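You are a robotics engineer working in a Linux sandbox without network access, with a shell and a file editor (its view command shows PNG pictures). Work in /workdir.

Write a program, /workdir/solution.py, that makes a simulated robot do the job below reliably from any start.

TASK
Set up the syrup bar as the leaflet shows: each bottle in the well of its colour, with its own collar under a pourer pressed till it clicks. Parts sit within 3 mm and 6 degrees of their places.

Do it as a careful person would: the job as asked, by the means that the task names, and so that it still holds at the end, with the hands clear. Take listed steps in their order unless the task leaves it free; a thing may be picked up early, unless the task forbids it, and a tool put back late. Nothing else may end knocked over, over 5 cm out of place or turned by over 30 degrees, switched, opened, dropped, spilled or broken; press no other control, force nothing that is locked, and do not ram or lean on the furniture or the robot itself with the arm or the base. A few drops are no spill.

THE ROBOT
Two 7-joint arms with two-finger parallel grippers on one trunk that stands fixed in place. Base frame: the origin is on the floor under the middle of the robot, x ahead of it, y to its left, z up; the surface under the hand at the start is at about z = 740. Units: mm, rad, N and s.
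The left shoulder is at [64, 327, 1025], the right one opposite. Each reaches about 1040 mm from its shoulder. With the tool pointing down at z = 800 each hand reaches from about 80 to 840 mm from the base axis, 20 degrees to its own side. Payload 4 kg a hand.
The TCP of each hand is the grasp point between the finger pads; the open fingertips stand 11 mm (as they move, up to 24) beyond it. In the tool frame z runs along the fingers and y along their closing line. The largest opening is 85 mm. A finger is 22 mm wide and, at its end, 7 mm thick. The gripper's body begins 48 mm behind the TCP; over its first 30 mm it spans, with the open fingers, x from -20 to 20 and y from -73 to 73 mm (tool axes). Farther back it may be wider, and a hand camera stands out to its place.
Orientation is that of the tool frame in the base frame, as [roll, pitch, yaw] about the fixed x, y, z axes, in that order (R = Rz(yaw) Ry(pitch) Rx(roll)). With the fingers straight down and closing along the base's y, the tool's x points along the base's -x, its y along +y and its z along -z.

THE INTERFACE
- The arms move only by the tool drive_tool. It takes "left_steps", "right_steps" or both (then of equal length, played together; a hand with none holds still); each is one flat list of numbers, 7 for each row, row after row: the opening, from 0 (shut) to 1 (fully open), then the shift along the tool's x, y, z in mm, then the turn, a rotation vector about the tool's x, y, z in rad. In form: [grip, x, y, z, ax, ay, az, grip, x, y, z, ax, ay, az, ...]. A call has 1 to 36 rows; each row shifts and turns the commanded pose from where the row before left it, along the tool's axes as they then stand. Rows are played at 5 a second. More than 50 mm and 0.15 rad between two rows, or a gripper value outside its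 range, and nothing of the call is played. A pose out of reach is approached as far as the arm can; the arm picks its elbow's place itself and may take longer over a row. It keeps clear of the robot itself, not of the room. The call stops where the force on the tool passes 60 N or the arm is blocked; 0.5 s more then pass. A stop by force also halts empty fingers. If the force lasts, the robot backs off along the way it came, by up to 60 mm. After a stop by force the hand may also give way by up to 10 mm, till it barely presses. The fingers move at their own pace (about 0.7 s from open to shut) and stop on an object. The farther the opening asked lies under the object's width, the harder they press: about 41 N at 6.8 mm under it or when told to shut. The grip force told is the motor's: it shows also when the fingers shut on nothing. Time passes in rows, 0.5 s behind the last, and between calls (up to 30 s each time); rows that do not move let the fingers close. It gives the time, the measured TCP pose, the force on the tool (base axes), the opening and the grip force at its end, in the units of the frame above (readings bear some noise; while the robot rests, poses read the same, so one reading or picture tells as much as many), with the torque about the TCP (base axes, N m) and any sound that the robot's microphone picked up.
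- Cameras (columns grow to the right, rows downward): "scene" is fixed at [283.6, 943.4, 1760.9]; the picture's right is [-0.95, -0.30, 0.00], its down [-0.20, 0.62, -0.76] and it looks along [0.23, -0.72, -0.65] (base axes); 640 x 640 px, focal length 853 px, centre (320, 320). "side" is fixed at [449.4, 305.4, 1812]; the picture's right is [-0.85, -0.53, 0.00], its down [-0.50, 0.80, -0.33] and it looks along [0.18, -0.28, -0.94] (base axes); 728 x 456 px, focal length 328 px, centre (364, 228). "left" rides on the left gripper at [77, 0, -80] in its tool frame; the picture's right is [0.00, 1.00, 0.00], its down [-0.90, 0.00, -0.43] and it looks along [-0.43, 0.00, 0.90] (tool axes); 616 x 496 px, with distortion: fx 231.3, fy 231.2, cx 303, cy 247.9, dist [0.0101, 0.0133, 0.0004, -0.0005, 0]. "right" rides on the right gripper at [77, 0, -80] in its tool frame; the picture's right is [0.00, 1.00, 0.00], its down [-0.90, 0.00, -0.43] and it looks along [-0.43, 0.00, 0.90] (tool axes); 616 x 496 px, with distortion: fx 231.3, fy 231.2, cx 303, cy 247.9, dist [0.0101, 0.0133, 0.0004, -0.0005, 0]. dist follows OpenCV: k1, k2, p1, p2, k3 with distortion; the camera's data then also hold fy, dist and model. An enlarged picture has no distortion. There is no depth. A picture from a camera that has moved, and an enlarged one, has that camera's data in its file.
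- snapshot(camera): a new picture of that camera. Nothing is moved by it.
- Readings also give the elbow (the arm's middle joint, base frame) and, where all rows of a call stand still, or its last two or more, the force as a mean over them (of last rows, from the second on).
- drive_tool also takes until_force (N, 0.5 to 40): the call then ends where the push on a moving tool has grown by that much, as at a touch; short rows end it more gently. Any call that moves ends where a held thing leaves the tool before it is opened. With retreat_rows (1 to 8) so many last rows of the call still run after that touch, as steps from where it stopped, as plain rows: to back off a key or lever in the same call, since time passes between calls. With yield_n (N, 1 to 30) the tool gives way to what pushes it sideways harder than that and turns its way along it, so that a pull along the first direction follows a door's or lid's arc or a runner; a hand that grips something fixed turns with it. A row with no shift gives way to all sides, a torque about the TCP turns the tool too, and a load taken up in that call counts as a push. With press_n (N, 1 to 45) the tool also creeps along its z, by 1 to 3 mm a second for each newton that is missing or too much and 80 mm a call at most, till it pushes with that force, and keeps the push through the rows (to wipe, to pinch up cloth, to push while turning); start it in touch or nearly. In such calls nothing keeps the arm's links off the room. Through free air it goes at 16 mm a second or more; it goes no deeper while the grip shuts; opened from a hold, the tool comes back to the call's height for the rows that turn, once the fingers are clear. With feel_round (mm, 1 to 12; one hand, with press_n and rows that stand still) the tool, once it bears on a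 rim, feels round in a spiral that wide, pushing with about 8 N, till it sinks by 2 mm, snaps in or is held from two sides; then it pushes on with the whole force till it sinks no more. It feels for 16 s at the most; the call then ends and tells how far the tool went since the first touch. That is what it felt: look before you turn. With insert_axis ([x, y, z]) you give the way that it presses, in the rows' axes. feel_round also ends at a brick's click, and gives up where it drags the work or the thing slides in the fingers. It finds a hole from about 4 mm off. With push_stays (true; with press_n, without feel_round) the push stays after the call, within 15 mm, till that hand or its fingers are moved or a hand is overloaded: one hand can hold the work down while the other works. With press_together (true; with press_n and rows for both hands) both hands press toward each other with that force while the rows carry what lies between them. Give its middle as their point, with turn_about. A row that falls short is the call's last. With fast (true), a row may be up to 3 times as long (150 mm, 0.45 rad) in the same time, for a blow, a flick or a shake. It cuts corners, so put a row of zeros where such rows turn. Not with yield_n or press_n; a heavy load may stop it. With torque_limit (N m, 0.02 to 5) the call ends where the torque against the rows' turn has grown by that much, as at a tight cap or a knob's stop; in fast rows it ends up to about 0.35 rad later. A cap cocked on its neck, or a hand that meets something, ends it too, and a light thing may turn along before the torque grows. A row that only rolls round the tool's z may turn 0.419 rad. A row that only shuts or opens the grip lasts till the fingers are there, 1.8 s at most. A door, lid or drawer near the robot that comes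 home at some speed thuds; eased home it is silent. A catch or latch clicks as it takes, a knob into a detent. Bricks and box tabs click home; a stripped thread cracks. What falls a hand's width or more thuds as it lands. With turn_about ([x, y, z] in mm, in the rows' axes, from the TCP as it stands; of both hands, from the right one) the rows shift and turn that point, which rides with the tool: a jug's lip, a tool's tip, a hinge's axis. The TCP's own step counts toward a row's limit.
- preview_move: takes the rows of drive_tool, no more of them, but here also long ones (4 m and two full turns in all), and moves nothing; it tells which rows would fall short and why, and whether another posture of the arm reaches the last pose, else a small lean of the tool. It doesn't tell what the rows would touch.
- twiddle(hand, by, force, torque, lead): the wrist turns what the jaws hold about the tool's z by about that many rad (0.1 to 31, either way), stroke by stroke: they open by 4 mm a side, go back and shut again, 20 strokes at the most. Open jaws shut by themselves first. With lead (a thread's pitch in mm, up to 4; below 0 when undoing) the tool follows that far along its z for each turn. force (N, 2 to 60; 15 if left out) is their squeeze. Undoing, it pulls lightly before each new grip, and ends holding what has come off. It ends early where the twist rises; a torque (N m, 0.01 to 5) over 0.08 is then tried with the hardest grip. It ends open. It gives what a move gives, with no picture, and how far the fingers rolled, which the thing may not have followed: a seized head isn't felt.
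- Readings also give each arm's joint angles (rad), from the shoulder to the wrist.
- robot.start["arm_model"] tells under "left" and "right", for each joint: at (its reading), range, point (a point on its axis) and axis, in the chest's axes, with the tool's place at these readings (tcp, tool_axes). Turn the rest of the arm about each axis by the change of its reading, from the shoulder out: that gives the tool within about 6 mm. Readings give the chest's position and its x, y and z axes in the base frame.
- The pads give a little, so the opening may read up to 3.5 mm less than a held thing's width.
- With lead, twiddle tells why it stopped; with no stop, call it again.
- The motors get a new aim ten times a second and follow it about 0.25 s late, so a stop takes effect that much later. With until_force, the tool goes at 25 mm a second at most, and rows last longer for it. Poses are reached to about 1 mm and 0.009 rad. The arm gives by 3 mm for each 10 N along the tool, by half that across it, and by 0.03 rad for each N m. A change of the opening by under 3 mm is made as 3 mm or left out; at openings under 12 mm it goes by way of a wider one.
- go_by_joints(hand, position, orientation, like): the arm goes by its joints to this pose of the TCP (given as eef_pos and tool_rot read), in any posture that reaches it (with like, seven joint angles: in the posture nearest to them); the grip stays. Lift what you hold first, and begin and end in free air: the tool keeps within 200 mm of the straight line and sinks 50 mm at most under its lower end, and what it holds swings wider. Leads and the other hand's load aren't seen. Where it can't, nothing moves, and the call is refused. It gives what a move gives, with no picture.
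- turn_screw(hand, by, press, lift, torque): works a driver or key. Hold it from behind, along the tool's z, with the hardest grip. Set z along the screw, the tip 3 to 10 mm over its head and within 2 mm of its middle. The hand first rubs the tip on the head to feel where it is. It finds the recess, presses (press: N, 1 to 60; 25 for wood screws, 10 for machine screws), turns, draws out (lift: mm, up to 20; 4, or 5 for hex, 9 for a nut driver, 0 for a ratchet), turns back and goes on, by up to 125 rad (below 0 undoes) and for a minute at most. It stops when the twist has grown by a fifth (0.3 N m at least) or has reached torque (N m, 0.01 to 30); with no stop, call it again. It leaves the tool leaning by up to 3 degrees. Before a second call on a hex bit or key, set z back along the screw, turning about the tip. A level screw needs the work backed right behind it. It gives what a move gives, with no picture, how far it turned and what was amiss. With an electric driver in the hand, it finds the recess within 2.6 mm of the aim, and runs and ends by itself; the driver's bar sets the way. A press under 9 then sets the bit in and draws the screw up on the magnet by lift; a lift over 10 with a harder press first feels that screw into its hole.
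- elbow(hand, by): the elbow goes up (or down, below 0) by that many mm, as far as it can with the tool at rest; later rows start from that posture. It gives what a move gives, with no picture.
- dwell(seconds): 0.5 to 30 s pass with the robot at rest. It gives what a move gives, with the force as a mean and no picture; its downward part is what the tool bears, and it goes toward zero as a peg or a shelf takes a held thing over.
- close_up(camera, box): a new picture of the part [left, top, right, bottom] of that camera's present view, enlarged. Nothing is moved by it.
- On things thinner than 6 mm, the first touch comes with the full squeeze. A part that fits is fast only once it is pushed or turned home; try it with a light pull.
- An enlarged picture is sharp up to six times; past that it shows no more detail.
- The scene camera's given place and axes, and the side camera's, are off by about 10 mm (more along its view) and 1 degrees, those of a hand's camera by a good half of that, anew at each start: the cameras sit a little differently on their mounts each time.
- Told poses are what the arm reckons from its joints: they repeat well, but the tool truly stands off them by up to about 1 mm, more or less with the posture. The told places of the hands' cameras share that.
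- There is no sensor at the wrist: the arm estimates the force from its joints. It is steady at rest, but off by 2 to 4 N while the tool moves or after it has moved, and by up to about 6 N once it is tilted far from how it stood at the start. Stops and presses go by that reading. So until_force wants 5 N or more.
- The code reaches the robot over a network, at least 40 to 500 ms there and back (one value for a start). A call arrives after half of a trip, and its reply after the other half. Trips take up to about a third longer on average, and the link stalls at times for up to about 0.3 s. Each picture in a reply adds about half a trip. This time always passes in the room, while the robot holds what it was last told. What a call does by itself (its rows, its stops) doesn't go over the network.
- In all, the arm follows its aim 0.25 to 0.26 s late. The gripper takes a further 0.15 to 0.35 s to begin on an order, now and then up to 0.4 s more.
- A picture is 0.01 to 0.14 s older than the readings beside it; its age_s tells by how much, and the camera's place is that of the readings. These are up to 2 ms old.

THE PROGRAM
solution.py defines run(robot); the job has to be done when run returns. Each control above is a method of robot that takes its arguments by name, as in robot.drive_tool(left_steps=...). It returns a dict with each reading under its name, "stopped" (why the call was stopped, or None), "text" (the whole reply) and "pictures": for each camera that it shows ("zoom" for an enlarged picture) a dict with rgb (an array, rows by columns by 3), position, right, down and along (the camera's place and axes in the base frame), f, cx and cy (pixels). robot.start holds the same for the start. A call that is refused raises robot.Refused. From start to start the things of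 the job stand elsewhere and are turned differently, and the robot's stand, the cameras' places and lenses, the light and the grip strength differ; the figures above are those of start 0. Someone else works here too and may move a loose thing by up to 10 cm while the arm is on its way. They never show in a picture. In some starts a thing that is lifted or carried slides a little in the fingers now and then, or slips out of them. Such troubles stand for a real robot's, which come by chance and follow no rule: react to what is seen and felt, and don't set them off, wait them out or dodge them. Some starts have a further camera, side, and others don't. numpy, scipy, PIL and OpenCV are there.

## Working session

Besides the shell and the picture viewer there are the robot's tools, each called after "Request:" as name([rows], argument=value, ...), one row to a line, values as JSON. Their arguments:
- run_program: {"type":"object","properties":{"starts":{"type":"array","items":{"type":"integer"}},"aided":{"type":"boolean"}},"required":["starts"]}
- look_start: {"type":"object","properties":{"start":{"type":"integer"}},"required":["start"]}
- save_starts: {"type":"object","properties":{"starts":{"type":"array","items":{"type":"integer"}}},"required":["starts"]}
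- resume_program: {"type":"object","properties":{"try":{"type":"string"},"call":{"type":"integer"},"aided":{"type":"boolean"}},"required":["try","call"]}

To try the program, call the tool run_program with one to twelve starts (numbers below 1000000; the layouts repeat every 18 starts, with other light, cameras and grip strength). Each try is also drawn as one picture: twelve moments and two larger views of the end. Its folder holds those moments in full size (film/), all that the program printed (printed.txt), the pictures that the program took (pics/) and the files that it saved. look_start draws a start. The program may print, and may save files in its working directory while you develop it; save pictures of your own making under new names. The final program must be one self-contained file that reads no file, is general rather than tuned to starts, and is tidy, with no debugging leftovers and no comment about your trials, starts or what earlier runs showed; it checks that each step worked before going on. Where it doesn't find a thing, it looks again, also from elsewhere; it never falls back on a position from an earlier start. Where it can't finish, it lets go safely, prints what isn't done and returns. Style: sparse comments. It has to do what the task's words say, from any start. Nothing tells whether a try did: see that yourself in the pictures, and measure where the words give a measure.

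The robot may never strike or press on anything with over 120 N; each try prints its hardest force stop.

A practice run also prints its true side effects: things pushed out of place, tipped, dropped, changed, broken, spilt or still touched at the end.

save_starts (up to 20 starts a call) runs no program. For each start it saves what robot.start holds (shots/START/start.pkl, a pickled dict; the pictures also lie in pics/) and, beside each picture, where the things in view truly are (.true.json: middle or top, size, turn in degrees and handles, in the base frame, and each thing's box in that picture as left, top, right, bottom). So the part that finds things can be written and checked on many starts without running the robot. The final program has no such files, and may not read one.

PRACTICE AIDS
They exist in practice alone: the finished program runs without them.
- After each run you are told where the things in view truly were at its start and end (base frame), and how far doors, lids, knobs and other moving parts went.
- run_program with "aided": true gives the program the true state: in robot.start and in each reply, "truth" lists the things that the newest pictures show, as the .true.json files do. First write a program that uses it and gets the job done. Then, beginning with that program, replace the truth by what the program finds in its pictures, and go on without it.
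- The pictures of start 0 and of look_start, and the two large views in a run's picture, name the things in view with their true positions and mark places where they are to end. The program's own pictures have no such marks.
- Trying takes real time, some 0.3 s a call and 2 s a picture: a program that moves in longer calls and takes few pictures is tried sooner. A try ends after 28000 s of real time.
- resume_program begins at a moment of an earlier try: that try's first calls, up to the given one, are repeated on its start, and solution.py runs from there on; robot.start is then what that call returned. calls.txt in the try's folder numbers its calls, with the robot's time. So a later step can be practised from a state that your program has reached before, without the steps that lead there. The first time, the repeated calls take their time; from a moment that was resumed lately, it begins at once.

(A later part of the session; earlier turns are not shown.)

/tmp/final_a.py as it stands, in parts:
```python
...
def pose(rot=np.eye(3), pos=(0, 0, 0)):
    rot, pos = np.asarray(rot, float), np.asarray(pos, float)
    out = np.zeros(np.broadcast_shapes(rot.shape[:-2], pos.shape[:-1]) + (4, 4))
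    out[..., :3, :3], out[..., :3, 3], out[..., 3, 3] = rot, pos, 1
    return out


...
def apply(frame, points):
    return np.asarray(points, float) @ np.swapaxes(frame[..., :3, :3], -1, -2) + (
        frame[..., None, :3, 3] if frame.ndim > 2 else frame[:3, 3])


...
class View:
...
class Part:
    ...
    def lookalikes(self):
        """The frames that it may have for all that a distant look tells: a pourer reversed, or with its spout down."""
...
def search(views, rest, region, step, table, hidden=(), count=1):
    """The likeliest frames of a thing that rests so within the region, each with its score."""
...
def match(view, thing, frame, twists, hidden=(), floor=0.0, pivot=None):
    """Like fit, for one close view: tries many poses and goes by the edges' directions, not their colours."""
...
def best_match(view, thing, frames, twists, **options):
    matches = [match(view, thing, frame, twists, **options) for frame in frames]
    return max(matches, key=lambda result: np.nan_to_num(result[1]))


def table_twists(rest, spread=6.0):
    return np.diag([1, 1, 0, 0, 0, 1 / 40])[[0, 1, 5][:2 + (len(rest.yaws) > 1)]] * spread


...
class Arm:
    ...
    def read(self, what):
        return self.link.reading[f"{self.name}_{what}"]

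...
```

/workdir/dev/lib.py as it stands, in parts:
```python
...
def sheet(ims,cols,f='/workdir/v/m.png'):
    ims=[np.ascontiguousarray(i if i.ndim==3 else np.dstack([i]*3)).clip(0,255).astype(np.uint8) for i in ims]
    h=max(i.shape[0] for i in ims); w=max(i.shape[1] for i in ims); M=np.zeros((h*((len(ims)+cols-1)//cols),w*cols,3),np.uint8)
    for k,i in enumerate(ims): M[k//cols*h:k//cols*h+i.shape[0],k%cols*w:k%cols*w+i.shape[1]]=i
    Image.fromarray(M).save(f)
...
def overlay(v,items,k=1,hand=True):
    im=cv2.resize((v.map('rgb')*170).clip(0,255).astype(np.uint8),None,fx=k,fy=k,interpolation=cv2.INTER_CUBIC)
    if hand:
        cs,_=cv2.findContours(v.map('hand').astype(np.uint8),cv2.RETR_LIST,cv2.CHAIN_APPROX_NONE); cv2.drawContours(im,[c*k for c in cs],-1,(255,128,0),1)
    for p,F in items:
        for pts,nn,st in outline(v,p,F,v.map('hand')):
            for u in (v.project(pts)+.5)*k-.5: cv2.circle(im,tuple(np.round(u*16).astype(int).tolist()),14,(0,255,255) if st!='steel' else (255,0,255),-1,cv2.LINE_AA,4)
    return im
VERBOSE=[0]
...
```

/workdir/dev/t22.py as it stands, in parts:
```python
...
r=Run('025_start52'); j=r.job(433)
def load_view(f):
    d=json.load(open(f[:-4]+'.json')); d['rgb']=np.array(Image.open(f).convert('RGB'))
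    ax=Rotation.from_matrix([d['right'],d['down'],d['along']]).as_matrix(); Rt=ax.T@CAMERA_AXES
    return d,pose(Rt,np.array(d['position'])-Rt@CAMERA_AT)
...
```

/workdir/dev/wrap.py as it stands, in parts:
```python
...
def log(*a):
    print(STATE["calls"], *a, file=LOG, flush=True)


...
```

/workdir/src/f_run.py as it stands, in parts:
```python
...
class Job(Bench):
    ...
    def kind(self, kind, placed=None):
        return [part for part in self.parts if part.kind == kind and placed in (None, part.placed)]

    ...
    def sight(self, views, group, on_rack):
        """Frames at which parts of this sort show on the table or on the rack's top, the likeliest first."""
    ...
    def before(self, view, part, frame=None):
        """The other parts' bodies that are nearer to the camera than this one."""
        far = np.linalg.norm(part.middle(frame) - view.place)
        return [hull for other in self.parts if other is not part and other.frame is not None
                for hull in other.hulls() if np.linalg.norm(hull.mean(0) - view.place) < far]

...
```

```bash
cd /workdir; head -300 src/f_run.py
```

```text
# Where the left hand looks from: x, y, z, azimuth and tilt. The right hand's places are their mirror images.
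TABLE_STATIONS = ((400, 420, 1120, 0, 15), (620, 470, 1130, 0, 20), (400, 90, 1120, 0, 15), (720, 150, 1070, -15, 30))
RACK_STATIONS = ((-40, 110, 1000, -100, 20), (-60, 60, 1000, 70, 8))
SLIDES = np.eye(6)[:2]
ROLL = 22.0
MOST_MISSES = 6


def stations(arm, places, offset):
    return [pose(attitude(azimuth * arm.side, tilt), np.add((x, y * arm.side, z), offset))
            for x, y, z, azimuth, tilt in places]


class Job(Bench):
    def __init__(self, robot):
        self.link = Link(robot)
        super().__init__([Arm(self.link, "left"), Arm(self.link, "right")])
        self.wells, self.surveys = {}, 0

    def kind(self, kind, placed=None):
        return [part for part in self.parts if part.kind == kind and placed in (None, part.placed)]

    def go(self, arm, tool):
        """Takes the empty hand to the pose, after the other one has gone to rest."""
        if self.active not in (None, arm):
            self.go(self.active, self.active.rest)
        self.active = arm
        for _ in range(2):
            way = self.empty_way(arm, arm.aim, tool, arm.gap, MOST_SQUEEZE)
            if way is not None and arm.reaches(way):
                if arm.drive([*way, way[-1]]):
                    raise Failure("the arm was stopped on its way")
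                return
            log("  no way", way is None)  #dev
            arm.unwind()
        if tool is not arm.rest:
            raise NoWay("the arm has no way there")

    def visit(self, arm, tools):
        """Takes the hand in turn to those of the poses that are free and in reach."""
        for tool in tools:
            room = clearance(*arm_spheres(arm.shoulder, tool[None], WIDE), self.solids(arm))[0]
            if room > 20 and np.isfinite(strain(arm.shoulder, tool)):
                try:
                    self.go(arm, tool)
                except NoWay:
                    continue
                yield tool

    def lookouts(self, arm, point, distance=300.0):
        """Two poses from which this hand's camera sees the point from different sides."""
        rots = np.array([attitude(azimuth, tilt) for azimuth in range(0, 360, 20) for tilt in (0, 15, 30, 45, 60)])
        along = rots @ CAMERA_AXES[2]
        tools = pose(rots, point - distance * along - rots @ CAMERA_AT)
        room = clearance(*arm_spheres(arm.shoulder, tools, WIDE), self.solids(arm))
        cost = np.where(room > 25, strain(arm.shoulder, tools), np.inf) + 4 * ramp(along[:, 2], -0.95, -0.5)
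        for _ in range(2):
            best = cost.argmin()
            yield tools[best]
            cost = cost + 3 * ramp(along @ along[best], 0.8, 1)

    def survey(self, focus=None):
        """Looks over the table, each time from somewhat different places and closely at the focus."""
        first = not self.wells
        offset = np.array([(0, 0, 0), (-50, 40, 0), (-20, -60, -15), (-70, -20, 10)][self.surveys % 4])
        self.surveys += 1
        views, close = [], []
        for arm in sorted(self.arms, key=lambda arm: arm is not self.active):
            own = [arm.look() for _ in self.visit(arm, stations(arm, TABLE_STATIONS, offset))]
            if first and own:
                balance(own)
                if self.rack is None:
                    frame, score = search(own, RACK_REST, (450, 900, -400, 400), 4, TABLE)[0]
                    log("rack", frame[:3, 3], score)  #dev
                    self.rack = frame if score > 0.6 else None
            views += own
            if self.rack is not None:
                for _ in self.visit(arm, stations(arm, RACK_STATIONS, offset * (0.5, 1, 0) + (*self.rack[:2, 3], 0))):
                    views.append(arm.look())
                    if first:
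                        close += [views[-1], arm.look(apply(self.rack, flat((-50, 60), (-80, 80), RACK_TOP)))]
            if focus is not None and (focus[1] > 0) == (arm.side > 0):
                for _ in self.visit(arm, self.lookouts(arm, focus)):
                    views += [arm.look(), arm.look(focus + ring(110, 0, 8))]
        if first:
            self.measure_rack(close)
        self.find_parts(views)

    def measure_rack(self, views):
        if len({id(view.eye) for view in views}) == 2:
            yaw = np.degrees(np.arctan2(self.rack[1, 0], self.rack[0, 0]))
            self.rack, share = calibrate(views, np.r_[self.rack[:3, 3], yaw])
            labels = np.array([apply(self.rack, grid(np.arange(-55, -40, 2), y + np.arange(-27, 28, 2), RACK_TOP))
                               for _, y in WELLS]).reshape(6, -1, 3)
            seen = np.array([[view.sample(np.where(view.map("hand"), np.float32("nan"), view.map(colour)), labels)
                              for view in views] for colour in FLAVOURS])
            shown = np.nanmean(seen, (1, 3))
            wells = linear_sum_assignment(-np.nan_to_num(shown))[1]
            log("calibrated", self.rack[:3, 3], np.degrees(self.rack[1, 0]), share, [a.eye.mount * [1, 1, 1, 1e3, 1e3, 1e3] for a in self.arms], wells, shown[range(5), wells])  #dev
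            if share > 0.8 and shown[range(5), wells].min() > 0.2:
                self.wells = dict(zip(FLAVOURS + (None,), WELLS[[*wells, *np.setdiff1d(range(6), wells)]]))
                return
        self.rack = None
        for arm in self.arms:
            arm.eye.mount = np.zeros(6)
        raise Failure("the rack and its labels were not made out")

    def find_parts(self, views):
        rack = [solid.corners for solid in self.fixtures()[:2]]
        frame, score = search(views, LEAFLET_REST, (700, 1050, -450, 450), 4, self.table, rack)[0]
        self.leaflet = frame if score > 0.8 or self.leaflet is None else self.leaflet
        log("leaflet", frame[:3, 3], score)  #dev
        block = Part("block")
        for quality, frame in sightings(views, block, block.rest, BENCH, self.table, rack, 3)[:1]:
            self.block = frame if quality > 0.45 else self.block
            log("block", frame[:3, 3], quality)  #dev
        groups = {}
        for part in self.parts:
            if not part.settled:
                groups.setdefault(part.name, []).append(part)
        for group in sorted(groups.values(), key=lambda group: group[0].small):
            before = [part.frame for part in group if part.frame is not None]
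            found = self.sight(views, group, False)
            if len(found) < len(group):
                found += self.sight(views, group, True)
            for part, frame in zip(group, found + [None] * len(group)):
                part.frame = frame
                part.sure = frame is not None and any(np.linalg.norm((frame - old)[:3, 3]) < 4 for old in before)

    def sight(self, views, group, on_rack):
        """Frames at which parts of this sort show on the table or on the rack's top, the likeliest first."""
        part, (x, y), found = group[0], self.rack[:2, 3], []
        region = (x + RACK_FRONT, x + RACK_BACK, y - RACK_END, y + RACK_END) if on_rack else BENCH
        for k, rest in enumerate(part.rests):
            if rest.marks:
                seen = sightings(views, part, rest, region, self.table + on_rack * RACK_TOP,
                                 self.screens(part, on_rack), len(group) + 4)
            else:
                seen = self.posts_in_block(views, part) if part.kind == "post" and not on_rack else []
            doubt = (0.8 if k and part.kind != "pourer" else 1) * (0.7 if on_rack else 1)
            found += [(quality * doubt, frame) for quality, frame in seen]
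        found.sort(key=lambda sighting: -sighting[0])
        log("seen", part.name, on_rack * "on rack", [(round(q, 2), *f[:2, 3].round(1).tolist(), round(f[2, 2])) for q, f in found[:len(group) + 2]])  #dev
        frames = []
        for quality, frame in found:
            if quality > 0.33 and all(np.linalg.norm(part.middle(frame) - part.middle(other)) > 27 for other in frames):
                frames.append(frame)
        return frames[:len(group)]

    def posts_in_block(self, views, post):
        for hole in apply(self.block, [(33, 0, 0), (-33, 0, 0)]) if self.block is not None else ():
            frame, share = fit(views, post, pose(pos=hole), 1.5 * SLIDES, (2.5, 1.5, 1), floor=hole[2] + BLOCK_TOP + 8)
            yield 1.5 * np.nan_to_num(share), frame

    def screens(self, part, on_rack=False):
        """Bodies that may hide this loose part or be mistaken for it."""
        hulls = [hull for other in self.parts if other.frame is not None and other is not part
                 and (other.settled or part.small and not other.small) for hull in other.hulls()]
        if part.small and not on_rack:
            hulls += [solid.corners for solid in self.fixtures()[:3]]
        if self.block is not None and (part.small or part.kind == "post"):
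            hulls.append(apply(self.block, box((-66, 66), (-31, 31), (0, BLOCK_TOP))))
        return hulls

    def before(self, view, part, frame=None):
        """The other parts' bodies that are nearer to the camera than this one."""
        far = np.linalg.norm(part.middle(frame) - view.place)
        return [hull for other in self.parts if other is not part and other.frame is not None
                for hull in other.hulls() if np.linalg.norm(hull.mean(0) - view.place) < far]

    def check_around(self, arm, target):
        """Makes sure that the loose parts near the target still lie where they were seen."""
        view = arm.look()
        for part in self.parts:
            if part.settled or part.frame is None or np.linalg.norm(part.middle() - target.middle()) > 220:
                continue
            hidden = self.before(view, part) + self.screens(part, part.frame[2, 3] > self.table + 30)
            share = fit([view], part, part.frame, 2 * SLIDES, (2.5, 1.5, 1), hidden)[1]
            log("   around", part.name, round(share, 2), part.sure)  #dev
            if share < 0.2 and not part.sure:
                raise Failure(f"the {part.name} is not where it was")

    def inspect(self, arm, part):
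        """Takes the part's pose from a close look. Returns how it differs from what was known."""
        guesses = part.lookalikes()
        view = arm.look(np.vstack([hull for guess in guesses for hull in part.hulls(guess)]))
        floor = self.table + BLOCK_TOP + 8 if part.kind == "post" and part.rest is part.rests[0] else 0.0
        frame, share = best_match(view, part, guesses, table_twists(part.rest, 2.5), hidden=self.before(view, part),
                                  floor=floor)
        change = frame @ np.linalg.inv(part.frame)
        log("inspect", part.name, (frame - part.frame)[:3, 3], angle_between(frame, part.frame).round(1), round(share, 2), "colour 1 at", frame[:3, 3])  #dev
        note_fit("inspect", part, frame, part.frame, share)  #dev
        if share > 0.68:
            part.frame = frame
            return change
        if share < 0.45 or not part.sure:
            part.perched = False
            raise Failure(f"the {part.name} is not where it was")
        part.sure = False
        return np.eye(4)

    def goals(self, part):
        """The free places that this part may have in the finished bar."""
        height = self.table + SEATS[part.kind][0]
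        if part.kind in ("bottle", "cup"):
            spots = apply(self.rack, [(*self.wells[part.colour], 0)])
        elif part.kind == "post":
            spots = apply(self.rack, np.c_[HOLES, [0, 0]])
        elif part.kind == "sign":
            a, b = (apply(post.frame, (0, 0, 200)) for post in self.kind("post"))
            return [pose(turn("z", np.degrees(np.arctan2(*(a - b)[1::-1]))), (*(a + b)[:2] / 2, height))]
        else:
            spots = [bottle.frame[:3, 3] for bottle in self.kind("bottle") if part.colour in (None, bottle.colour)]
        taken = [other.frame[:2, 3] for other in self.kind(part.kind) if other.settled and other is not part]
        return [pose(pos=(*spot[:2], height)) for spot in spots
                if all(np.linalg.norm(spot[:2] - other) > 20 for other in taken)]

    def choose(self, parts):
        """The part that is easiest to place now, with its goal."""
        rated = []
        for part in parts:
            picks = self.picks(part, part.frame)
            for goal in self.goals(part):
                cost = min([plan.cost for plan in self.plans(part, picks, goal)[:1]] + [9])
                rated.append((cost + 2 * part.misses, part, goal))
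        return min(rated, key=lambda entry: entry[0])[1:]

    def approach(self, part, goal):
        """Brings a hand over the part and looks at it. Returns the plan."""
        refusals = []
        for plan in self.options(part, goal):
            arm, lifted = plan.arm, shifted(plan.pick, UP * LIFT)
            hover = self.hover(arm, plan.pick, max(HOVER, self.table + 180 - plan.pick[2, 3]))
            if refusals.count(arm) > 3 or self.empty_way(arm, arm.rest, hover, WIDE, PLANNED_SQUEEZE) is None:
                continue
            way = self.carry_way(plan, lifted, plan.over_target(), PLANNED_SQUEEZE)
            if way is None:
                continue
            log("plan", part.name, arm.name, round(plan.cost, 2), "direct" if plan.final else "relay", "pick", plan.pick[:3, 3], attitude_angles(plan.pick).round(), plan.pick_gap, "place", plan.place[:3, 3], attitude_angles(plan.place).round(), plan.place_gap)  #dev
            try:
                self.go(arm, hover)
                if arm.reaches(np.array([plan.pick, lifted, *way[::2], way[-1], plan.place])):
                    break
                if arm not in refusals:
                    arm.unwind()
            except NoWay:
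                pass
            refusals.append(arm)
        else:
            raise NoWay(f"there is no way to place the {part.name}")
        plan.pick = self.close_in(arm, part, plan.pick)
        return self.approach(part, goal) if plan.pick is None else plan

    def close_in(self, arm, part, tool):
        """Corrects the tool's pose at the part by a close look. None if the part lies too differently for that."""
        self.check_around(arm, part)
        if arm.move(self.hover(arm, tool)):
            raise Failure("the arm was stopped on its way")
        known = part.frame
        tool = self.inspect(arm, part) @ tool
        near = np.linalg.norm((part.frame - known)[:3, 3]) < 5 and angle_between(part.frame, known) < 8
        return tool if near else None

    def roll_free(self, part):
        """Rolls a pourer that lies too close to something a little toward open space, under the fingertips."""
        yaw, options = np.degrees(np.arctan2(*part.frame[1::-1, 2])), []
        top = (*apply(part.frame, (0, 0, 9))[:2], part.hulls()[0][:, 2].max())
        leans = [(90, 0), (-90, 0), *product((0, 180), range(-45, 46, 15))]
        for arm, side in product(self.arms, (90, -90)):
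            way, solids = turn("z", yaw + side)[:, 0], self.solids(arm, part)
            tools = np.array([pose(attitude(yaw + azimuth, tilt), top - 3 * way)
                              @ pose(pos=(10 * np.sign(tilt), 0, -tip_reach(0))) for azimuth, tilt in leans])
            costs = sum(rate(arm.shoulder, shifted(tools, way * along), (0,), solids, self.table, LIFT)[0]
                        for along in (0, ROLL))
            room = clearance(np.vstack(part.hulls())[None] + way * ROLL, 0.0, solids)[0]
            options += [(cost - room, arm, tool, way) for cost, tool in zip(costs, tools) if cost < np.inf and room > 0]
        if not options:
            raise Failure("a pourer lies where it cannot be taken")
        _, arm, tool, way = min(options, key=lambda option: option[0])
        log("roll", arm.name, _, tool[:3, 3], attitude_angles(tool), way)  #dev
        self.go(arm, self.hover(arm, tool, self.table + 180 - tool[2, 3]))
        tool = self.close_in(arm, part, tool)
        if tool is not None:
            arm.open_to(0)
            arm.move(shifted(tool, UP * 14))
            arm.creep(shifted(tool, UP * -3), 6)
            if arm.tool[2, 3] > tool[2, 3] - 2:
                arm.press(7, 3)
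                arm.press(7, 10, way * ROLL)
                part.frame, part.sure = shifted(part.frame, way * ROLL / 2), False
            self.withdraw()

    def take(self, plan):
        arm, part, width = plan.arm, plan.part, plan.grasp.width
        arm.open_to(plan.pick_gap)
        if (arm.move(shifted(plan.pick, UP * min(LIFT, 26 + plan.pick_gap / 6)))
                or arm.creep(plan.pick, 8) and arm.tool[2, 3] > plan.pick[2, 3] + 2):
            raise Failure(f"the fingers met something over the {part.name}")
        arm.open_to(width - 4 if part.kind == "cup" else 0)
        if not arm.holds(width):
```

```bash
cd /workdir; tail -n +301 src/f_run.py; cat dev/lib.py; cat dev/t22.py; cat dev/wrap.py
```

```text
            arm.open_to(plan.pick_gap)
            raise Failure(f"the fingers missed the {part.name}")
        plan.held = shifted(plan.held, apply(np.linalg.inv(arm.tool), plan.pick[:3, 3]) * (1, 0, 1))

    def carry(self, plan, end):
        way = self.carry_way(plan, plan.arm.aim, end, MOST_SQUEEZE)
        if way is None or plan.arm.drive([*way, way[-1]]):
            raise Failure(f"the {plan.part.name} was not carried to its place")

    def in_hand(self, plan):
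        """Looks whether the held part has slid, and if so takes its new pose in the hand. Returns the picture."""
        arm, part = plan.arm, plan.part
        if not arm.holds(plan.grasp.width):
            raise Failure(f"the {part.name} slipped out")
        frame = arm.tool @ plan.held
        view = arm.look(np.vstack(part.hulls(frame)))
        x, y, z = arm.tool[:3, :3].T
        pivot, none = apply(frame, plan.grasp.point), np.zeros(3)
        twists = np.block([[x, none], [z, none], [none, y], [y, none], [none, x], [none, z]])
        still, share = match(view, part, frame, twists * np.c_[[0.4, 0.4, 0.003, 0.3, 0.003, 0.003]], pivot=pivot)
        slid, better = best_match(view, part, [shifted(still, -UP * drop) for drop in (0, 9, 18, 27)],
                                  twists[:3] * np.c_[[3, 3, 0.06]], pivot=pivot)
        log("  in hand", arm.tool[:3, :3].T @ (still - frame)[:3, 3], angle_between(still, frame).round(1), round(share, 2), "loose", arm.tool[:3, :3].T @ (slid - frame)[:3, 3], angle_between(slid, frame).round(1), round(better, 2), "SLID" if better > share + 0.1 else "")  #dev
        note_fit("hand", part, slid if better > share + 0.1 else still, frame, share, pivot)  #dev
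        plan.held = np.linalg.inv(arm.tool) @ (slid if better > share + 0.1 and part.kind != "sign" else still)
        return view

    def rack_offset(self, view, part, frame):
        """How far the rack shows from its known place in this picture: the arm's own error in this posture."""
        hidden = [hull for other in self.parts if other.frame is not None
                  for hull in other.hulls(frame if other is part else None)]
        seen, share = fit([view], Rack, self.rack, 0.8 * SLIDES, (2, 1.2, 1), hidden)
        log("  rack offset", (seen - self.rack)[:2, 3], round(share, 2))  #dev
        return (seen - self.rack)[:3, 3] if share > 0.6 else np.zeros(3)

    def line_up(self, plan):
        """Brings the held part over its target, however it sits in the hand. Returns the last picture."""
        for _ in range(3):
            before = plan.held
            view = self.in_hand(plan)
            if np.linalg.norm((plan.held - before)[:3, 3]) < 2 and angle_between(plan.held, before) < 2:
                break
            plan.arm.rise(shifted(plan.arm.aim, UP * max(0, (plan.over_target() - plan.arm.aim)[2, 3])))
            self.carry(plan, plan.over_target())
        return view

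    def insert(self, plan):
        """Lowers the held part into or onto its seat, feeling for it where it catches."""
        arm, part, depth = plan.arm, plan.part, SEATS[plan.part.kind][1]
        pecks = np.vstack([(0, 0, 0), ring(1, 0, 6)[[0, 3, 1, 4, 2, 5]], ring(2, 0, 8)[[0, 4, 2, 6, 1, 5, 3, 7]]])
        for peck in pecks @ turn("z", attitude_angles(plan.place)[0]).T * (1.4 if part.kind == "post" else 2.4):
            offset = self.rack_offset(self.line_up(plan), part, arm.tool @ plan.held)
            place = shifted(plan.target, offset + peck) @ np.linalg.inv(plan.held)
            arm.move(shifted(place, UP * (plan.rise - 4)))
            arm.creep(shifted(place, UP * -5), 6)
            touched = left = arm.tool[2, 3] - place[2, 3]
            if left > 2.5 and arm.holds(plan.grasp.width):
                if part.kind in ("collar", "pourer", "sign"):
                    arm.press(9, 3, feel_round=3.5)
                else:
                    arm.press(10, 4)
                if 2.5 < arm.tool[2, 3] - place[2, 3] < touched - 3:
                    arm.creep(pose(place[:3, :3], (*arm.aim[:2, 3], place[2, 3] - 3)), 10)
                left = arm.tool[2, 3] - place[2, 3]
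            log("  remaining", round(touched, 1), round(left, 1))  #dev
            if left < max(5, 0.38 * depth) or touched - left > 0.7 * depth:
                return
            arm.rise(shifted(place, UP * plan.rise))
        raise Failure(f"the {part.name} does not go in")

    def set_down(self, plan):
        """Lowers the held part onto the table."""
        self.line_up(plan)
        plan.arm.creep(shifted(plan.over_target(), UP * -(plan.rise + 4)), 6)

    def let_go(self, plan):
        arm = plan.arm
        arm.open_to(plan.place_gap)
        arm.rise(shifted(arm.tool, UP * LIFT))
        arm.move(self.hover(arm, plan.place))
        arm.open_to(WIDE)

    def put_back(self, plan):
        """Returns the held part to where it was taken from, or sets it down where the hand is."""
        arm = plan.arm
        back = plan.part.frame @ pose(plan.part.frame[:3, :3].T @ (plan.pick @ np.linalg.inv(plan.grasp.frame))[:3, :3])
        plan.target, plan.rise, plan.place, plan.place_gap = back, LIFT, plan.pick, plan.pick_gap
        arm.rise(shifted(arm.tool, UP * ABOVE))
        try:
            self.carry(plan, plan.over_target())
            self.set_down(plan)
        except Failure:
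            plan.place = pose(arm.aim[:3, :3], (*arm.aim[:2, 3], self.table + 20))
            if arm.holds(plan.grasp.width):
                arm.creep(plan.place, 6)
            plan.place = arm.tool
        self.let_go(plan)

    def seated(self, arm, part):
        """Looks whether the part sits at its goal, from other sides too if there is doubt."""
        goal, floor = part.frame, self.table + RACK_TOP + 15
        twists = np.diag([0.8] * 3 + [0.01 if part.kind == "post" else 0.002] * 3)
        others = self.visit(arm, self.lookouts(arm, part.middle(), 280.0 if part.kind == "sign" else 230.0))
        best = (goal, 0.0)
        for _ in chain([] if part.kind == "sign" else [arm.aim], others):
            view = arm.look(np.vstack(part.hulls(goal)))
            hidden = self.before(view, part)
            frame, share = match(view, part, goal, twists, hidden, floor)
            log("confirm", part.name, (frame - goal)[:3, 3], angle_between(frame, goal).round(1), round(share, 2))  #dev
            note_fit("confirm", part, frame, goal, share)  #dev
            if share > 0.6:
                if part.kind == "post":
                    part.frame = shifted(frame, -self.rack_offset(view, part, frame))
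                return True
            halfway = shifted(goal, UP * SEATS[part.kind][1] / 2)
            raised = match(view, part, halfway, np.diag([2, 2, 6, 0.04, 0.04, 0.01]), hidden, floor)
            best = max(best, raised, key=lambda result: result[1])
        part.frame, part.perched = best[0], best[1] > 0.6
        return False

    def click(self, part):
        """Presses the pourer home with the fingertips, on both sides of its spout. Returns whether it clicked."""
        heard, top = self.link.clicks, apply(part.frame, (0, 0, 18.5))
        tools = np.array([pose(attitude(azimuth, tilt), top) @ pose(pos=(10, 0, -tip_reach(15)))
                          for tilt in (6, 12, 20, 28) for azimuth in range(0, 360, 15)])
        options = []
        for arm in self.arms:
            costs = rate(arm.shoulder, tools, (15,), self.solids(arm, part), self.table, 45)[0]
            options += [(cost + attitude_angles(tool)[1] / 15 + (arm is not self.active), arm, tool)
                        for cost, tool in zip(costs, tools) if np.isfinite(cost)]
        for _, arm, tool in sorted(options, key=lambda option: option[0])[:2]:
            self.go(arm, shifted(tool, UP * 45))
            arm.open_to(15)
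            arm.move(shifted(tool, UP * 16))
            arm.creep(shifted(tool, UP * -6), 6)
            if arm.tool[2, 3] > tool[2, 3] - 3.5:
                for force in (22, 32, 40, 45):
                    if self.link.clicks == heard:
                        arm.press(force, 7)
                if self.link.clicks == heard:
                    arm.creep(shifted(arm.aim, UP * -6), 10, 1.0)
            arm.rise(shifted(tool, UP * 50))
            arm.open_to(WIDE)
            if self.link.clicks > heard:
                return True
        return False

    def place(self, part, goal):
        """One go at a part: to its goal, or to a stopover from which the goal is easier."""
        try:
            plan = self.approach(part, goal)
        except NoWay:
            if part.kind == "pourer" and part.frame[2, 2] < 0.7:
                return self.roll_free(part)
            raise
        arm, heard = plan.arm, self.link.clicks
        self.take(plan)
        part.perched = False
        try:
            if arm.move(shifted(plan.pick, UP * LIFT), 20):
                raise Failure(f"the {part.name} was not lifted")
            self.carry(plan, plan.over_target())
            if plan.final:
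                self.insert(plan)
            else:
                self.set_down(plan)
        except Failure:
            if arm.holds(plan.grasp.width):
                self.put_back(plan)
                raise
            part.frame = pose(part.frame[:3, :3], (*(arm.tool @ plan.held)[:2, 3], part.frame[2, 3]))
            raise Failure(f"the {part.name} slipped out") from None
        part.frame, part.sure = goal if plan.final else plan.target, False
        self.let_go(plan)
        if plan.final:
            if not self.seated(arm, part):
                raise Failure(f"the {part.name} is not in its place")
            part.perched = True
            if part.kind == "pourer" and self.link.clicks == heard and not self.click(part):
                raise Failure("a pourer did not click")
            part.placed, part.perched = True, False

    def withdraw(self):
        arm = self.active
        if arm is not None:
            arm.rise(shifted(arm.tool, UP * np.clip(self.table + 200 - arm.tool[2, 3], LIFT, 80)))
            arm.open_to(WIDE)

    def step(self, kind):
        """Places all parts of a kind. After a mishap it looks over the table anew."""
        troubled = None
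        while self.kind(kind, False):
            left = self.kind(kind, False)
            part = troubled or left[0]
            try:
                if troubled:
                    self.withdraw()
                    self.survey(None if part.frame is None else part.middle())
                    troubled = None
                checkpoint(self)  #dev
                if all(other.frame is None for other in left):
                    raise Failure(f"the {part.name} is not in sight")
                part, goal = self.choose([other for other in left if other.frame is not None])
                self.place(part, goal)
                part.misses += 0.5 * (not part.placed)
                if part.misses > MOST_MISSES:
                    raise Failure(f"the {part.name} cannot be brought to its place")
            except Failure as failure:
                log("FAILURE", failure)  #dev
                part.misses += 1
                if part.misses > MOST_MISSES:
                    raise
                print(f"Looking again: {failure}.")
                troubled = part

    def find_rack(self):
        if self.wells: return  #dev
        for arm in self.arms:
            arm.unwind()
        for attempts_left in (2, 1, 0):
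            try:
                return self.survey()
            except Failure:
                if not attempts_left:
                    raise

    def work(self):
        try:
            self.find_rack()
            for kind in SEATS:
                self.step(kind)
        except Failure as failure:
            print(f"Stopped: {failure}.")
        try:
            self.withdraw()
            if self.active is not None:
                self.go(self.active, self.active.rest)
        except Failure as failure:
            print(f"The hand did not get back to rest: {failure}.")
        left = [part.name for part in self.parts if not part.placed]
        print(f"Not done: {', '.join(left)}." if left else "The syrup bar is set up.")


def run(robot):
    Job(robot).work()
import sys,glob; sys.path.insert(0,'/workdir/dev')
for _f in sorted(glob.glob('/workdir/src/*.py')): exec(compile(open(_f).read(),_f,'exec'))
from sv import load
from col import truth
import pickle,time
from PIL import Image,ImageDraw
np.set_printoptions(suppress=True,linewidth=200,precision=2,legacy='1.25')
def notes(r): return ""
def reading_pose(r,h): return pose(Rotation.from_euler('xyz',r[h+'_tool_rot']).as_matrix(),r[h+'_eef_pos'])
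def survey(n):
    eyes={h:Eye() for h in('left','right')}
    return eyes,[View(p,eyes[h],reading_pose(r,h),r[h+'_finger_gap']) for h,k,p,r in load(n)]
def sheet(ims,cols,f='/workdir/v/m.png'):
    ims=[np.ascontiguousarray(i if i.ndim==3 else np.dstack([i]*3)).clip(0,255).astype(np.uint8) for i in ims]
    h=max(i.shape[0] for i in ims); w=max(i.shape[1] for i in ims); M=np.zeros((h*((len(ims)+cols-1)//cols),w*cols,3),np.uint8)
    for k,i in enumerate(ims): M[k//cols*h:k//cols*h+i.shape[0],k%cols*w:k%cols*w+i.shape[1]]=i
    Image.fromarray(M).save(f)
def calibrated(n):
    eyes,vs=survey(n); R,c=pickle.load(open('/workdir/dev/cal.pkl','rb'))[n]
    for h in eyes: eyes[h].mount,eyes[h].gain=c[h]
    return R,eyes,vs
import json
def runview(run,num,eye,gap=85):
    f=glob.glob(f'/workdir/runs/{run:03d}_*/pics/{num:03d}_*.png')[0]; d=json.load(open(f[:-4]+'.json')); d['rgb']=np.array(Image.open(f).convert('RGB'))
    ax=Rotation.from_matrix([d['right'],d['down'],d['along']]).as_matrix(); Rt=ax.T@CAMERA_AXES
    return View(d,eye,pose(Rt,np.array(d['position'])-Rt@CAMERA_AT),gap)
def overlay(v,items,k=1,hand=True):
    im=cv2.resize((v.map('rgb')*170).clip(0,255).astype(np.uint8),None,fx=k,fy=k,interpolation=cv2.INTER_CUBIC)
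    if hand:
        cs,_=cv2.findContours(v.map('hand').astype(np.uint8),cv2.RETR_LIST,cv2.CHAIN_APPROX_NONE); cv2.drawContours(im,[c*k for c in cs],-1,(255,128,0),1)
    for p,F in items:
        for pts,nn,st in outline(v,p,F,v.map('hand')):
            for u in (v.project(pts)+.5)*k-.5: cv2.circle(im,tuple(np.round(u*16).astype(int).tolist()),14,(0,255,255) if st!='steel' else (255,0,255),-1,cv2.LINE_AA,4)
    return im
VERBOSE=[0]
def log(*a):
    if VERBOSE[0]: print(*a)
def keep(v): pass
def count_call(r): pass
def note_fit(*a): pass
class FakeRobot:
    def __init__(s,n): s.start=pickle.load(open(f'/workdir/shots/{n}/start.pkl','rb'))
STATE={"calls":0}
def checkpoint(j): pass
class Run:
    def __init__(s,name):
        s.dir=sorted(glob.glob(f'/workdir/runs/{name}*'))[0]; s.state=pickle.load(open(s.dir+'/state.pkl','rb')); e=s.state['end']
        s.eyes={}
        for h,d in zip(('left','right'),e['arms']): s.eyes[h]=Eye(); s.eyes[h].mount,s.eyes[h].gain=d['mount'],d['gain']
        s.files=sorted(glob.glob(s.dir+'/pics/*_zoom.png'),key=lambda f:int(f.split('/')[-1].split('_')[0]))[-len(s.state['views']):]; s.rack=e['job']['rack']; s.calls=[v['call'] for v in s.state['views']]
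    def view(s,call):
        k=s.calls.index(call); m=s.state['views'][k]
        return View(dict(rgb=np.array(Image.open(s.files[k]).convert('RGB')),f=m['f'],cx=m['centre'][0]+.5,cy=m['centre'][1]+.5),s.eyes[m['arm']],m['tool'],m['gap'])
    def survey(s,k=0):
        return [v for v in (s.view(c) for c in s.calls[:16]) if v.f<250]
    def job(s,call=None):
        j=Job(FakeRobot(0)); d=s.state['points'][call] if call else s.state['end']; vars(j).update(d['job'])
        for a,x in zip(j.arms,d['arms']):
            a.eye,a.aim=s.eyes[a.name],x['aim']
            if a.name==d['active']: j.active=a
        for p,x in zip(j.parts,d['parts']): vars(p).update(x)
        return j
from lib import *
D='/workdir/runs/024_start52'
fs=sorted(glob.glob(D+'/pics/*_zoom.png'),key=lambda f:int(f.split('/')[-1].split('_')[0]))
r=Run('025_start52'); j=r.job(433)
def load_view(f):
    d=json.load(open(f[:-4]+'.json')); d['rgb']=np.array(Image.open(f).convert('RGB'))
    ax=Rotation.from_matrix([d['right'],d['down'],d['along']]).as_matrix(); Rt=ax.T@CAMERA_AXES
    return d,pose(Rt,np.array(d['position'])-Rt@CAMERA_AT)
if __name__=='__main__':
    print(open(fs[0][:-4]+'.json').read()[:600])
    for f in fs[-118:]:
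        d=json.load(open(f[:-4]+'.json')); print(f.split('/')[-1][:3],round(d['f']),np.round(d['position']),end=' | ')
import pickle, glob, traceback, time, os
np.set_printoptions(suppress=True, linewidth=250, precision=1, legacy="1.25")
STATE = {"calls": 0, "views": [], "points": {}, "job": None, "fits": [], "truth": {}}
LOG = open("log.txt", "w")


def log(*a):
    print(STATE["calls"], *a, file=LOG, flush=True)


def count_call(reply):
    STATE["calls"] += 1
    if reply.get("truth") and "zoom" in reply.get("pictures", {}):
        STATE["truth"][STATE["calls"]] = reply["truth"]


def note_fit(what, part, frame, start, share, pivot=None):
    STATE["fits"].append((STATE["calls"], part.kind, part.colour, frame, what, start, share, pivot))


def notes(r):
    return [l[:150] for l in r["text"].split("\n") if not l.startswith(("clock", "left_", "right_", "chest", "left joints", "right joints"))]


def keep(v):
    STATE["views"].append(dict(call=STATE["calls"], tool=v.tool, gap=v.gap, f=v.f, centre=v.centre,
                               arm=[a.name for a in STATE["job"].arms if a.eye is v.eye][0]))


def snapshot_of(job):
    return dict(clock=job.link.reading["clock"], clicks=job.link.clicks,
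                job={k: v for k, v in vars(job).items() if k not in ("link", "arms", "parts", "active")},
                active=job.active and job.active.name,
                arms=[dict(mount=a.eye.mount, gain=a.eye.gain, opening=a.opening, aim=a.aim) for a in job.arms],
                parts=[{k: v for k, v in vars(p).items() if k not in ("pieces", "circles", "solids", "rests")} for p in job.parts])


def checkpoint(job):
    STATE["points"][STATE["calls"]] = pickle.loads(pickle.dumps(snapshot_of(job)))
    log("== checkpoint", job.link.reading["clock"])


_run, _init = run, Job.__init__


def _remember(self, robot):
    _init(self, robot)
    STATE["job"] = self


Job.__init__ = _remember


def run(robot):
    t0 = time.time()
    try:
        if robot.start["clock"] > 0:
            tr, call = open("/workdir/dev/resume.txt").read().split()
            s = pickle.load(open(glob.glob(f"/workdir/runs/{tr}*/state.pkl")[0], "rb"))["points"][int(call)]
            robot.start["pictures"] = pickle.load(open("/workdir/shots/0/start.pkl", "rb"))["pictures"]
            job = Job(robot)
            STATE["calls"] = int(call)
            vars(job).update(s["job"])
            job.link.clicks = s["clicks"]
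            for a, d in zip(job.arms, s["arms"]):
                a.eye.mount, a.eye.gain, a.opening, a.aim = d["mount"], d["gain"], d["opening"], d["aim"]
                if a.name == s["active"]:
                    job.active = a
            for p, d in zip(job.parts, s["parts"]):
                vars(p).update(d)
            job.work()
        else:
            _run(robot)
    except BaseException:
        log(traceback.format_exc())
        print(traceback.format_exc()[-300:])
    finally:
        job = STATE.pop("job")
        STATE["end"] = snapshot_of(job)
        pickle.dump(STATE, open("state.pkl", "wb"))
        print("calls", STATE["calls"], "clock", job.link.reading["clock"], "real", round(time.time() - t0), "surveys", job.surveys)
```

```bash
cd /workdir/dev; export OMP_NUM_THREADS=1; python3 t22.py | tail -n 3; cat ../runs/024_start52/printed.txt | tail -n 30; ls ../runs/024_start52
```

```text
{"position": [452.3, 418.5, 1216.7], "right": [-0.0046, -1.0, 0.0011], "down": [-0.983, 0.0047, 0.1837], "along": [-0.1837, -0.0003, -0.983], "f": 239.6, "cx": 305.7, "cy": 250.4, "age_s": 0.071}
405 1056 [ 687.  201. 1017.] | 413 1161 [ 687.  200. 1051.] | 430 240 [ 602. -275.  960.] | 432 964 [ 602. -276.  872.] | 441 1072 [ 686. -142. 1032.] | 448 1160 [ 686. -142. 1067.] | 463 240 [575.  73. 961.] | 465 977 [573.  73. 868.] | 472 1081 [ 684. -209. 1033.] | 479 1160 [ 686. -209. 1067.] | 495 240 [482. -38. 929.] | 497 850 [482. -38. 833.] | 510 240 [ 433. -480. 1201.] | 513 240 [ 646. -530. 1215.] | 516 240 [ 433. -150. 1202.] | 519 240 [ 726. -204. 1162.] | 522 240 [ 622. -176. 1101.] | 526 240 [ 632. -231. 1089.] | 529 240 [ 525.  -15. 1051.] | 530 564 [ 525.  -15. 1051.] | 533 240 [ 460. -176. 1027.] | 534 606 [ 460. -176. 1027.] | 539 240 [ 432.  359. 1202.]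 | 542 240 [ 644.  408. 1215.] | 545 240 [ 432.   30. 1201.] | 548 240 [ 725.   82. 1162.] | 551 240 [ 620.  -46. 1100.] | 556 240 [ 436.  -88. 1028.] | 558 1159 [436. -88. 934.] | 563 240 [ 383.  400. 1226.] | 566 240 [ 595.  448. 1239.] | 569 240 [ 382.   69. 1226.] | 572 240 [ 676.  122. 1187.] | 575 240 [ 596.   -4. 1100.] | 578 240 [ 606.   50. 1089.] | 583 240 [ 385. -440. 1226.] | 586 240 [ 595. -490. 1240.] | 590 240 [ 384. -110. 1226.] | 593 240 [ 676. -164. 1186.] | 596 240 [ 597. -135. 1100.] | 599 240 [ 607. -191. 1089.] | 602 240 [ 488.  -28. 1054.] | 603 564 [ 488.  -28. 1053.] | 606 240 [ 424. -192. 1029.] | 607 606 [ 424. -192. 1029.] | 611 240 [515.  13. 969.] | 613 1159 [515.  13. 876.] | 619 240 [ 455. -420. 1216.] | 622 240 [ 666. -471. 1230.] | 625 240 [ 454.  -90. 1216.] | 628 240 [ 746. -144. 1176.] | 631 240 [ 632. -116. 1100.] | 634 240 [ 642. -171. 1089.] | 637 240 [ 488.  -30. 1054.] | 638 564 [ 488.  -30. 1054.] | 641 240 [ 424. -190. 1030.] | 642 606 [ 424. -190. 1030.] | 647 240 [ 453.  419. 1216.] | 650 240 [ 665.  469. 1230.] | 653 240 [ 453.   89. 1216.] | 657 240 [ 746.  142. 1176.] | 660 240 [ 631.   15. 1100.] | 663 240 [ 641.   70. 1089.] | 667 240 [ 441. -105. 1022.] | 669 1150 [ 442. -106.  928.] | 674 240 [ 404.  460. 1216.] | 677 240 [ 615.  509. 1229.] | 680 240 [ 403.  129. 1216.] | 683 240 [ 696.  182. 1176.] | 686 240 [ 606.   56. 1100.] | 690 240 [ 616.  110. 1088.] | 695 240 [ 404. -381. 1216.] | 698 240 [ 616. -430. 1230.] | 701 240 [ 403.  -51. 1216.] | 704 240 [ 696. -104. 1177.] | 707 240 [ 607.  -76. 1100.] | 710 240 [ 618. -131. 1089.] | 713 240 [ 488.  -28. 1054.] | 714 561 [ 488.  -28. 1054.] | 717 240 [ 425. -191. 1029.] | 718 606 [ 425. -191. 1029.] | 722 240 [516.  14. 969.] | 724 1158 [516.  14. 876.] | 730 240 [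 434. -481. 1200.] | 733 240 [ 646. -530. 1214.] | 736 240 [ 434. -150. 1200.] | 739 240 [ 726. -204. 1162.] | 742 240 [ 622. -176. 1101.] | 745 240 [ 632. -231. 1089.] | 748 240 [ 489.  -28. 1053.] | 749 561 [ 489.  -28. 1053.] | 752 240 [ 424. -190. 1029.] | 753 606 [ 424. -190. 1029.] | 758 240 [ 432.  359. 1200.] | 761 240 [ 645.  410. 1215.] | 764 240 [ 432.   30. 1201.] | 767 240 [ 726.   81. 1161.] | 771 240 [ 622.  -45. 1100.] | 775 240 [ 441. -105. 1021.] | 777 1159 [ 441. -105.  928.] | 782 240 [ 382.  398. 1226.] | 785 240 [ 594.  450. 1240.] | 788 240 [ 383.   69. 1226.] | 791 240 [ 676.  122. 1186.] | 794 240 [ 597.   -5. 1100.] | 797 240 [ 606.   50. 1089.] | 802 240 [ 384. -441. 1226.] | 805 240 [ 596. -491. 1240.] | 808 240 [ 383. -111. 1226.] | 811 240 [ 675. -164. 1186.] | 815 240 [ 598. -135. 1100.] | 818 240 [ 607. -191. 1088.] | 821 240 [ 489.  -28. 1053.] | 822 561 [ 489.  -28. 1053.] | 825 240 [ 424. -191. 1029.] | 826 606 [ 424. -191. 1029.] | 830 240 [515.  13. 969.] | 832 1159 [515.  14. 876.] | Looking again: the purple bottle slipped out.
Looking again: the pourer slipped out.
Looking again: the pourer is not where it was.
Looking again: the pourer is not where it was.
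Looking again: the pourer is not where it was.
Looking again: the pourer is not where it was.
Looking again: the pourer is not where it was.
Stopped: the pourer is not where it was.
Not done: pourer, cup, post, post, sign.
calls.txt
film
film.png
pics
printed.txt
solution.py
```

```bash
cd /workdir/dev; export OMP_NUM_THREADS=1; grep -n "close_up" ../runs/024_start52/calls.txt | sed -n '60,200p' | awk '{print $2,$3,$4,$5,$6}' | head -5; sed -n '556,560p' ../runs/024_start52/calls.txt | cut -c1-200
cat > t23.py <<'E'
from t22 import *
calls={}
for l in open(D+'/calls.txt'):
    w=l.split()
    if w and w[0].rstrip(':.').isdigit() and 'close_up' in l: calls[int(w[0].rstrip(':.'))]='left' if 'left' in l else 'right'
def V(n):
    f=glob.glob(D+f'/pics/{n:03d}_zoom.png')[0]; d,T=load_view(f)
    return d,T
print([(p.name,p.placed,None if p.frame is None else p.frame[:3,3].round()) for p in j.parts])
print(list(calls.items())[-30:])
E
python3 t23.py
```

```text
417.0 s close_up  
430.9 s close_up  
443.7 s close_up  
448.1 s close_up  
450.4 s close_up  
556 975.9 s preview_move
557 981.7 s drive_tool
558 982.0 s preview_move
559 982.3 s close_up
560 984.3 s drive_tool
[('red bottle', True, array([680., 130., 747.])), ('yellow bottle', True, array([680.,  58., 747.])), ('green bottle', True, array([680., -14., 747.])), ('purple bottle', True, array([679., -86., 747.])), ('blue bottle', True, array([ 679., -158.,  747.])), ('red collar', True, array([680., 130., 869.])), ('yellow collar', True, array([680.,  58., 869.])), ('green collar', True, array([680., -14., 869.])), ('purple collar', True, array([679., -86., 869.])), ('blue collar', True, array([ 679., -158.,  869.])), ('pourer', False, array([496.,  19., 757.])), ('pourer', True, array([679., -86., 884.])), ('pourer',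 False, array([602., -34., 757.])), ('pourer', True, array([680., 130., 884.])), ('pourer', True, array([ 679., -158.,  884.])), ('cup', False, array([ 404., -110.,  741.])), ('post', False, array([ 752., -454.,  741.])), ('post', False, array([ 689., -474.,  741.])), ('sign', False, array([ 610., -343.,  741.]))]
[(689, 'right'), (692, 'right'), (693, 'right'), (696, 'right'), (697, 'right'), (702, 'right'), (705, 'right'), (708, 'right'), (711, 'right'), (714, 'right'), (718, 'right'), (720, 'right'), (725, 'right'), (728, 'right'), (731, 'right'), (734, 'right'), (737, 'right'), (740, 'right'), (745, 'right'), (748, 'right'), (751, 'right'), (754, 'right'), (757, 'right'), (760, 'right'), (763, 'right'), (764, 'right'), (767, 'right'), (768, 'right'), (772, 'right'), (774, 'right')]
```

```bash
cd /workdir/dev; export OMP_NUM_THREADS=1; cat > t23.py <<'E'
from t22 import *
import copy
nums=[int(f.split('/')[-1].split('_')[0]) for f in fs]
def V(n,arm):
    f=glob.glob(D+f'/pics/{n:03d}_zoom.png')[0]; d,T=load_view(f); e=r.eyes[arm]
    return View(d,e,T,85)
rounds=[((510,534,'right'),(539,551,'left'),(556,558,'left')),((563,578,'left'),(583,607,'right'),(611,613,'right')),((619,642,'right'),(647,663,'left'),(667,669,'left')),
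 ((674,690,'left'),(695,718,'right'),(722,724,'right')),((730,753,'right'),(758,771,'left'),(775,777,'left')),((782,797,'left'),(802,826,'right'),(830,832,'right'))]
def views(a,b,arm): return [V(n,arm) for n in nums if a<=n<=b]
ps=j.kind('pourer'); ps[2].placed=True; ps[2].frame=pose(pos=(680,58,884)); ps[0].placed=False
for p,y in zip([q for q in ps if q.placed],(-86,58,130,-158)): pass
part=ps[0]
def ang(F): return np.degrees([np.arctan2(F[1,2],F[0,2]),np.arcsin(F[2,2])]).round(1)
if __name__=='__main__':
  out=[]
  for A,B,C in rounds:
    vs=views(*A)+views(*B)
    VERBOSE[0]=1
    fr=j.sight(vs,[part],False); VERBOSE[0]=0
    part.frame=fr[0]; print('survey',fr[0][:3,3],ang(fr[0]),'cap',apply(fr[0],(0,0,9)))
    v=views(*C)[-1]
    for g in part.lookalikes():
        f,s=match(v,part,g,table_twists(part.rest,2.5),hidden=j.before(v,part)); print('   ',g[:3,3],ang(g),'->',f[:3,3],ang(f),round(s,2))
    out.append((fr[0],C))
    f,s=best_match(v,part,part.lookalikes(),table_twists(part.rest,2.5),hidden=j.before(v,part))
    out[-1]=overlay(v,[(part,f)])
  sheet(out,3)
E
python3 t23.py
```

```text
seen pourer  [(0.65, 451.9, -56.2, 0), (0.64, 445.2, -63.7, 1)]
survey [451.88 -56.2  757.25] [-130.2    0. ] cap [446.07 -63.07 757.25]
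    [451.88 -56.2  757.25] [-130.2    0. ] -> [453.31 -57.83 757.25] [-135.2    0. ] 0.78
    [451.42 -56.74 762.45] [-130.2  -22.8] -> [453.02 -58.34 762.45] [-136.4  -22.8] 0.86
    [440.26 -69.95 757.25] [49.8  0. ] -> [440.77 -70.62 757.25] [46.1  0. ] 0.35
    [440.71 -69.41 762.45] [ 49.8 -22.8] -> [442.41 -69.12 762.45] [ 46.7 -22.8] 0.37
seen pourer  [(0.64, 445.6, -64.1, 1), (0.61, 439.6, -70.4, 0)]
survey [445.58 -64.08 741.25] [ 0. 90.] cap [445.58 -64.08 750.25]
    [445.58 -64.08 741.25] [ 0. 90.] -> [441.16 -65.43 741.25] [ 0. 90.] 0.45
seen pourer  [(0.63, 446.0, -63.2, 1), (0.6, 451.7, -56.3, 0)]
survey [445.99 -63.24 741.25] [ 0. 90.] cap [445.99 -63.24 750.25]
    [445.99 -63.24 741.25] [ 0. 90.] -> [444.86 -67.79 741.25] [ 0. 90.] 0.34
seen pourer  [(0.61, 445.9, -63.0, 1), (0.6, 452.1, -56.6, 0)]
survey [445.92 -62.97 741.25] [ 0. 90.] cap [445.92 -62.97 750.25]
    [445.92 -62.97 741.25] [ 0. 90.] -> [442.7  -64.49 741.25] [ 0. 90.] 0.42
seen pourer  [(0.63, 445.5, -63.8, 1), (0.6, 439.9, -70.1, 0)]
survey [445.48 -63.78 741.25] [ 0. 90.] cap [445.48 -63.78 750.25]
    [445.48 -63.78 741.25] [ 0. 90.] -> [444.81 -66.78 741.25] [ 0. 90.] 0.33
seen pourer  [(0.61, 445.6, -63.7, 1), (0.59, 452.0, -56.6, 0)]
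survey [445.59 -63.74 741.25] [ 0. 90.] cap [445.59 -63.74 750.25]
    [445.59 -63.74 741.25] [ 0. 90.] -> [442.79 -64.54 741.25] [ 0. 90.] 0.39
```

```bash
cd /workdir; grep -H "inspect" runs/01[7-9]*/log.txt runs/02*/log.txt | python3 -c "
import sys,re,collections
h=collections.defaultdict(list)
for l in sys.stdin:
    m=re.search(r'runs/(\S+)/log.txt:(\d+) inspect (.*?) \[(.*?)\] (\S+) (\S+) colour',l)
    if not m: continue
    run,call,name,d,a,s=m.groups(); k=name.split()[-1]; s=float(s); h[k].append(s)
    if not s>0.70: print(run,call,name,'['+d+']',a,s)
import numpy as np
for k,v in h.items(): print(k,len(v),np.nanpercentile(v,[2,5,10,25,50]).round(2))
"
```

```text
017_start18 326 pourer [-0.9  0.2  0. ] 0.8 0.6
017_start18 382 pourer [-0.8  0.2  0. ] 0.7 0.6
020_start35 801 sign [-5.7  2.2  0. ] 2.1 0.39
020_start35 862 sign [-1.7 -1.2  0. ] 0.4 0.38
020_start35 981 sign [-4.8  0.9  0. ] 1.0 0.35
020_start35 1042 sign [-5.9 -0.4  0. ] 1.9 0.32
021_start22 213 blue collar [0. 0. 0.] 0.0 0.0
021_start34 291 pourer [-0.4  0.4  0. ] 0.5 0.69
021_start34 389 pourer [-0.4  0.1  0. ] 2.1 0.6
021_start34 445 pourer [-0.6 -0.1  0. ] 0.9 0.59
021_start53 292 pourer [-0.5  0.6  0. ] 0.4 0.7
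023_start36 383 pourer [ 0.4 -0.3  0. ] 0.6 0.56
023_start41 641 post [-0.7  0.2  0. ] 0.0 0.61
023_start46 384 pourer [0.3 0.1 0. ] 0.3 0.68
025_start52 260 pourer [-0.1 -0.9  0. ] 0.3 0.67
025_start52 500 pourer [ 0.2 -0.2  0. ] 0.9 0.59
bottle 129 [0.82 0.82 0.84 0.85 0.89]
collar 130 [0.88 0.89 0.89 0.9  0.91]
pourer 174 [0.6  0.7  0.75 0.79 0.83]
cup 26 [0.79 0.83 0.86 0.86 0.89]
post 52 [0.76 0.83 0.84 0.88 0.9 ]
sign 40 [0.34 0.38 0.75 0.82 0.84]
```

```bash
cd /workdir; cat > dev/t24.py <<'E'
import glob,re
for f in sorted(glob.glob('/workdir/runs/0[12]*/log.txt')):
    L=open(f).read().split('\n'); run=f.split('/')[-2]
    if int(run[:3])<14: continue
    lastfail=-99; out=[]
    for i,l in enumerate(L):
        if 'FAILURE' in l:
            if 'not where it was' in l:
                name=l.split('the ',1)[1].split(' is not')[0]
                plan=[x for x in L[:i] if ' plan ' in x][-1]
                prev=L[i-1]
                if 'inspect' in prev and float(prev.split(' colour')[0].split()[-1])>0.5: continue
                ar=[x.split()[0]+':'+x.split()[-2] for x in L[:i] if 'around '+name in x][-2:]
                out.append(f"{l.split()[0]} {name} [{'around' if 'around' in prev else 'target'}] planned={plan.split(' plan ')[1].split(' left')[0].split(' right')[0]} seen {ar}")
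            else: out.append(l.split()[0]+' '+l.split('FAILURE')[1][:28])
    if any('planned' in o for o in out): print(run,' | '.join(out))
E
python3 dev/t24.py | cut -c1-420
```

```text
Traceback (most recent call last):
  File "/workdir/dev/t24.py", line 12, in <module>
    if 'inspect' in prev and float(prev.split(' colour')[0].split()[-1])>0.5: continue
                             ~~~~~^^^^^^^^^^^^^^^^^^^^^^^^^^^^^^^^^^^^^^
ValueError: could not convert string to float: '755.8]'
```

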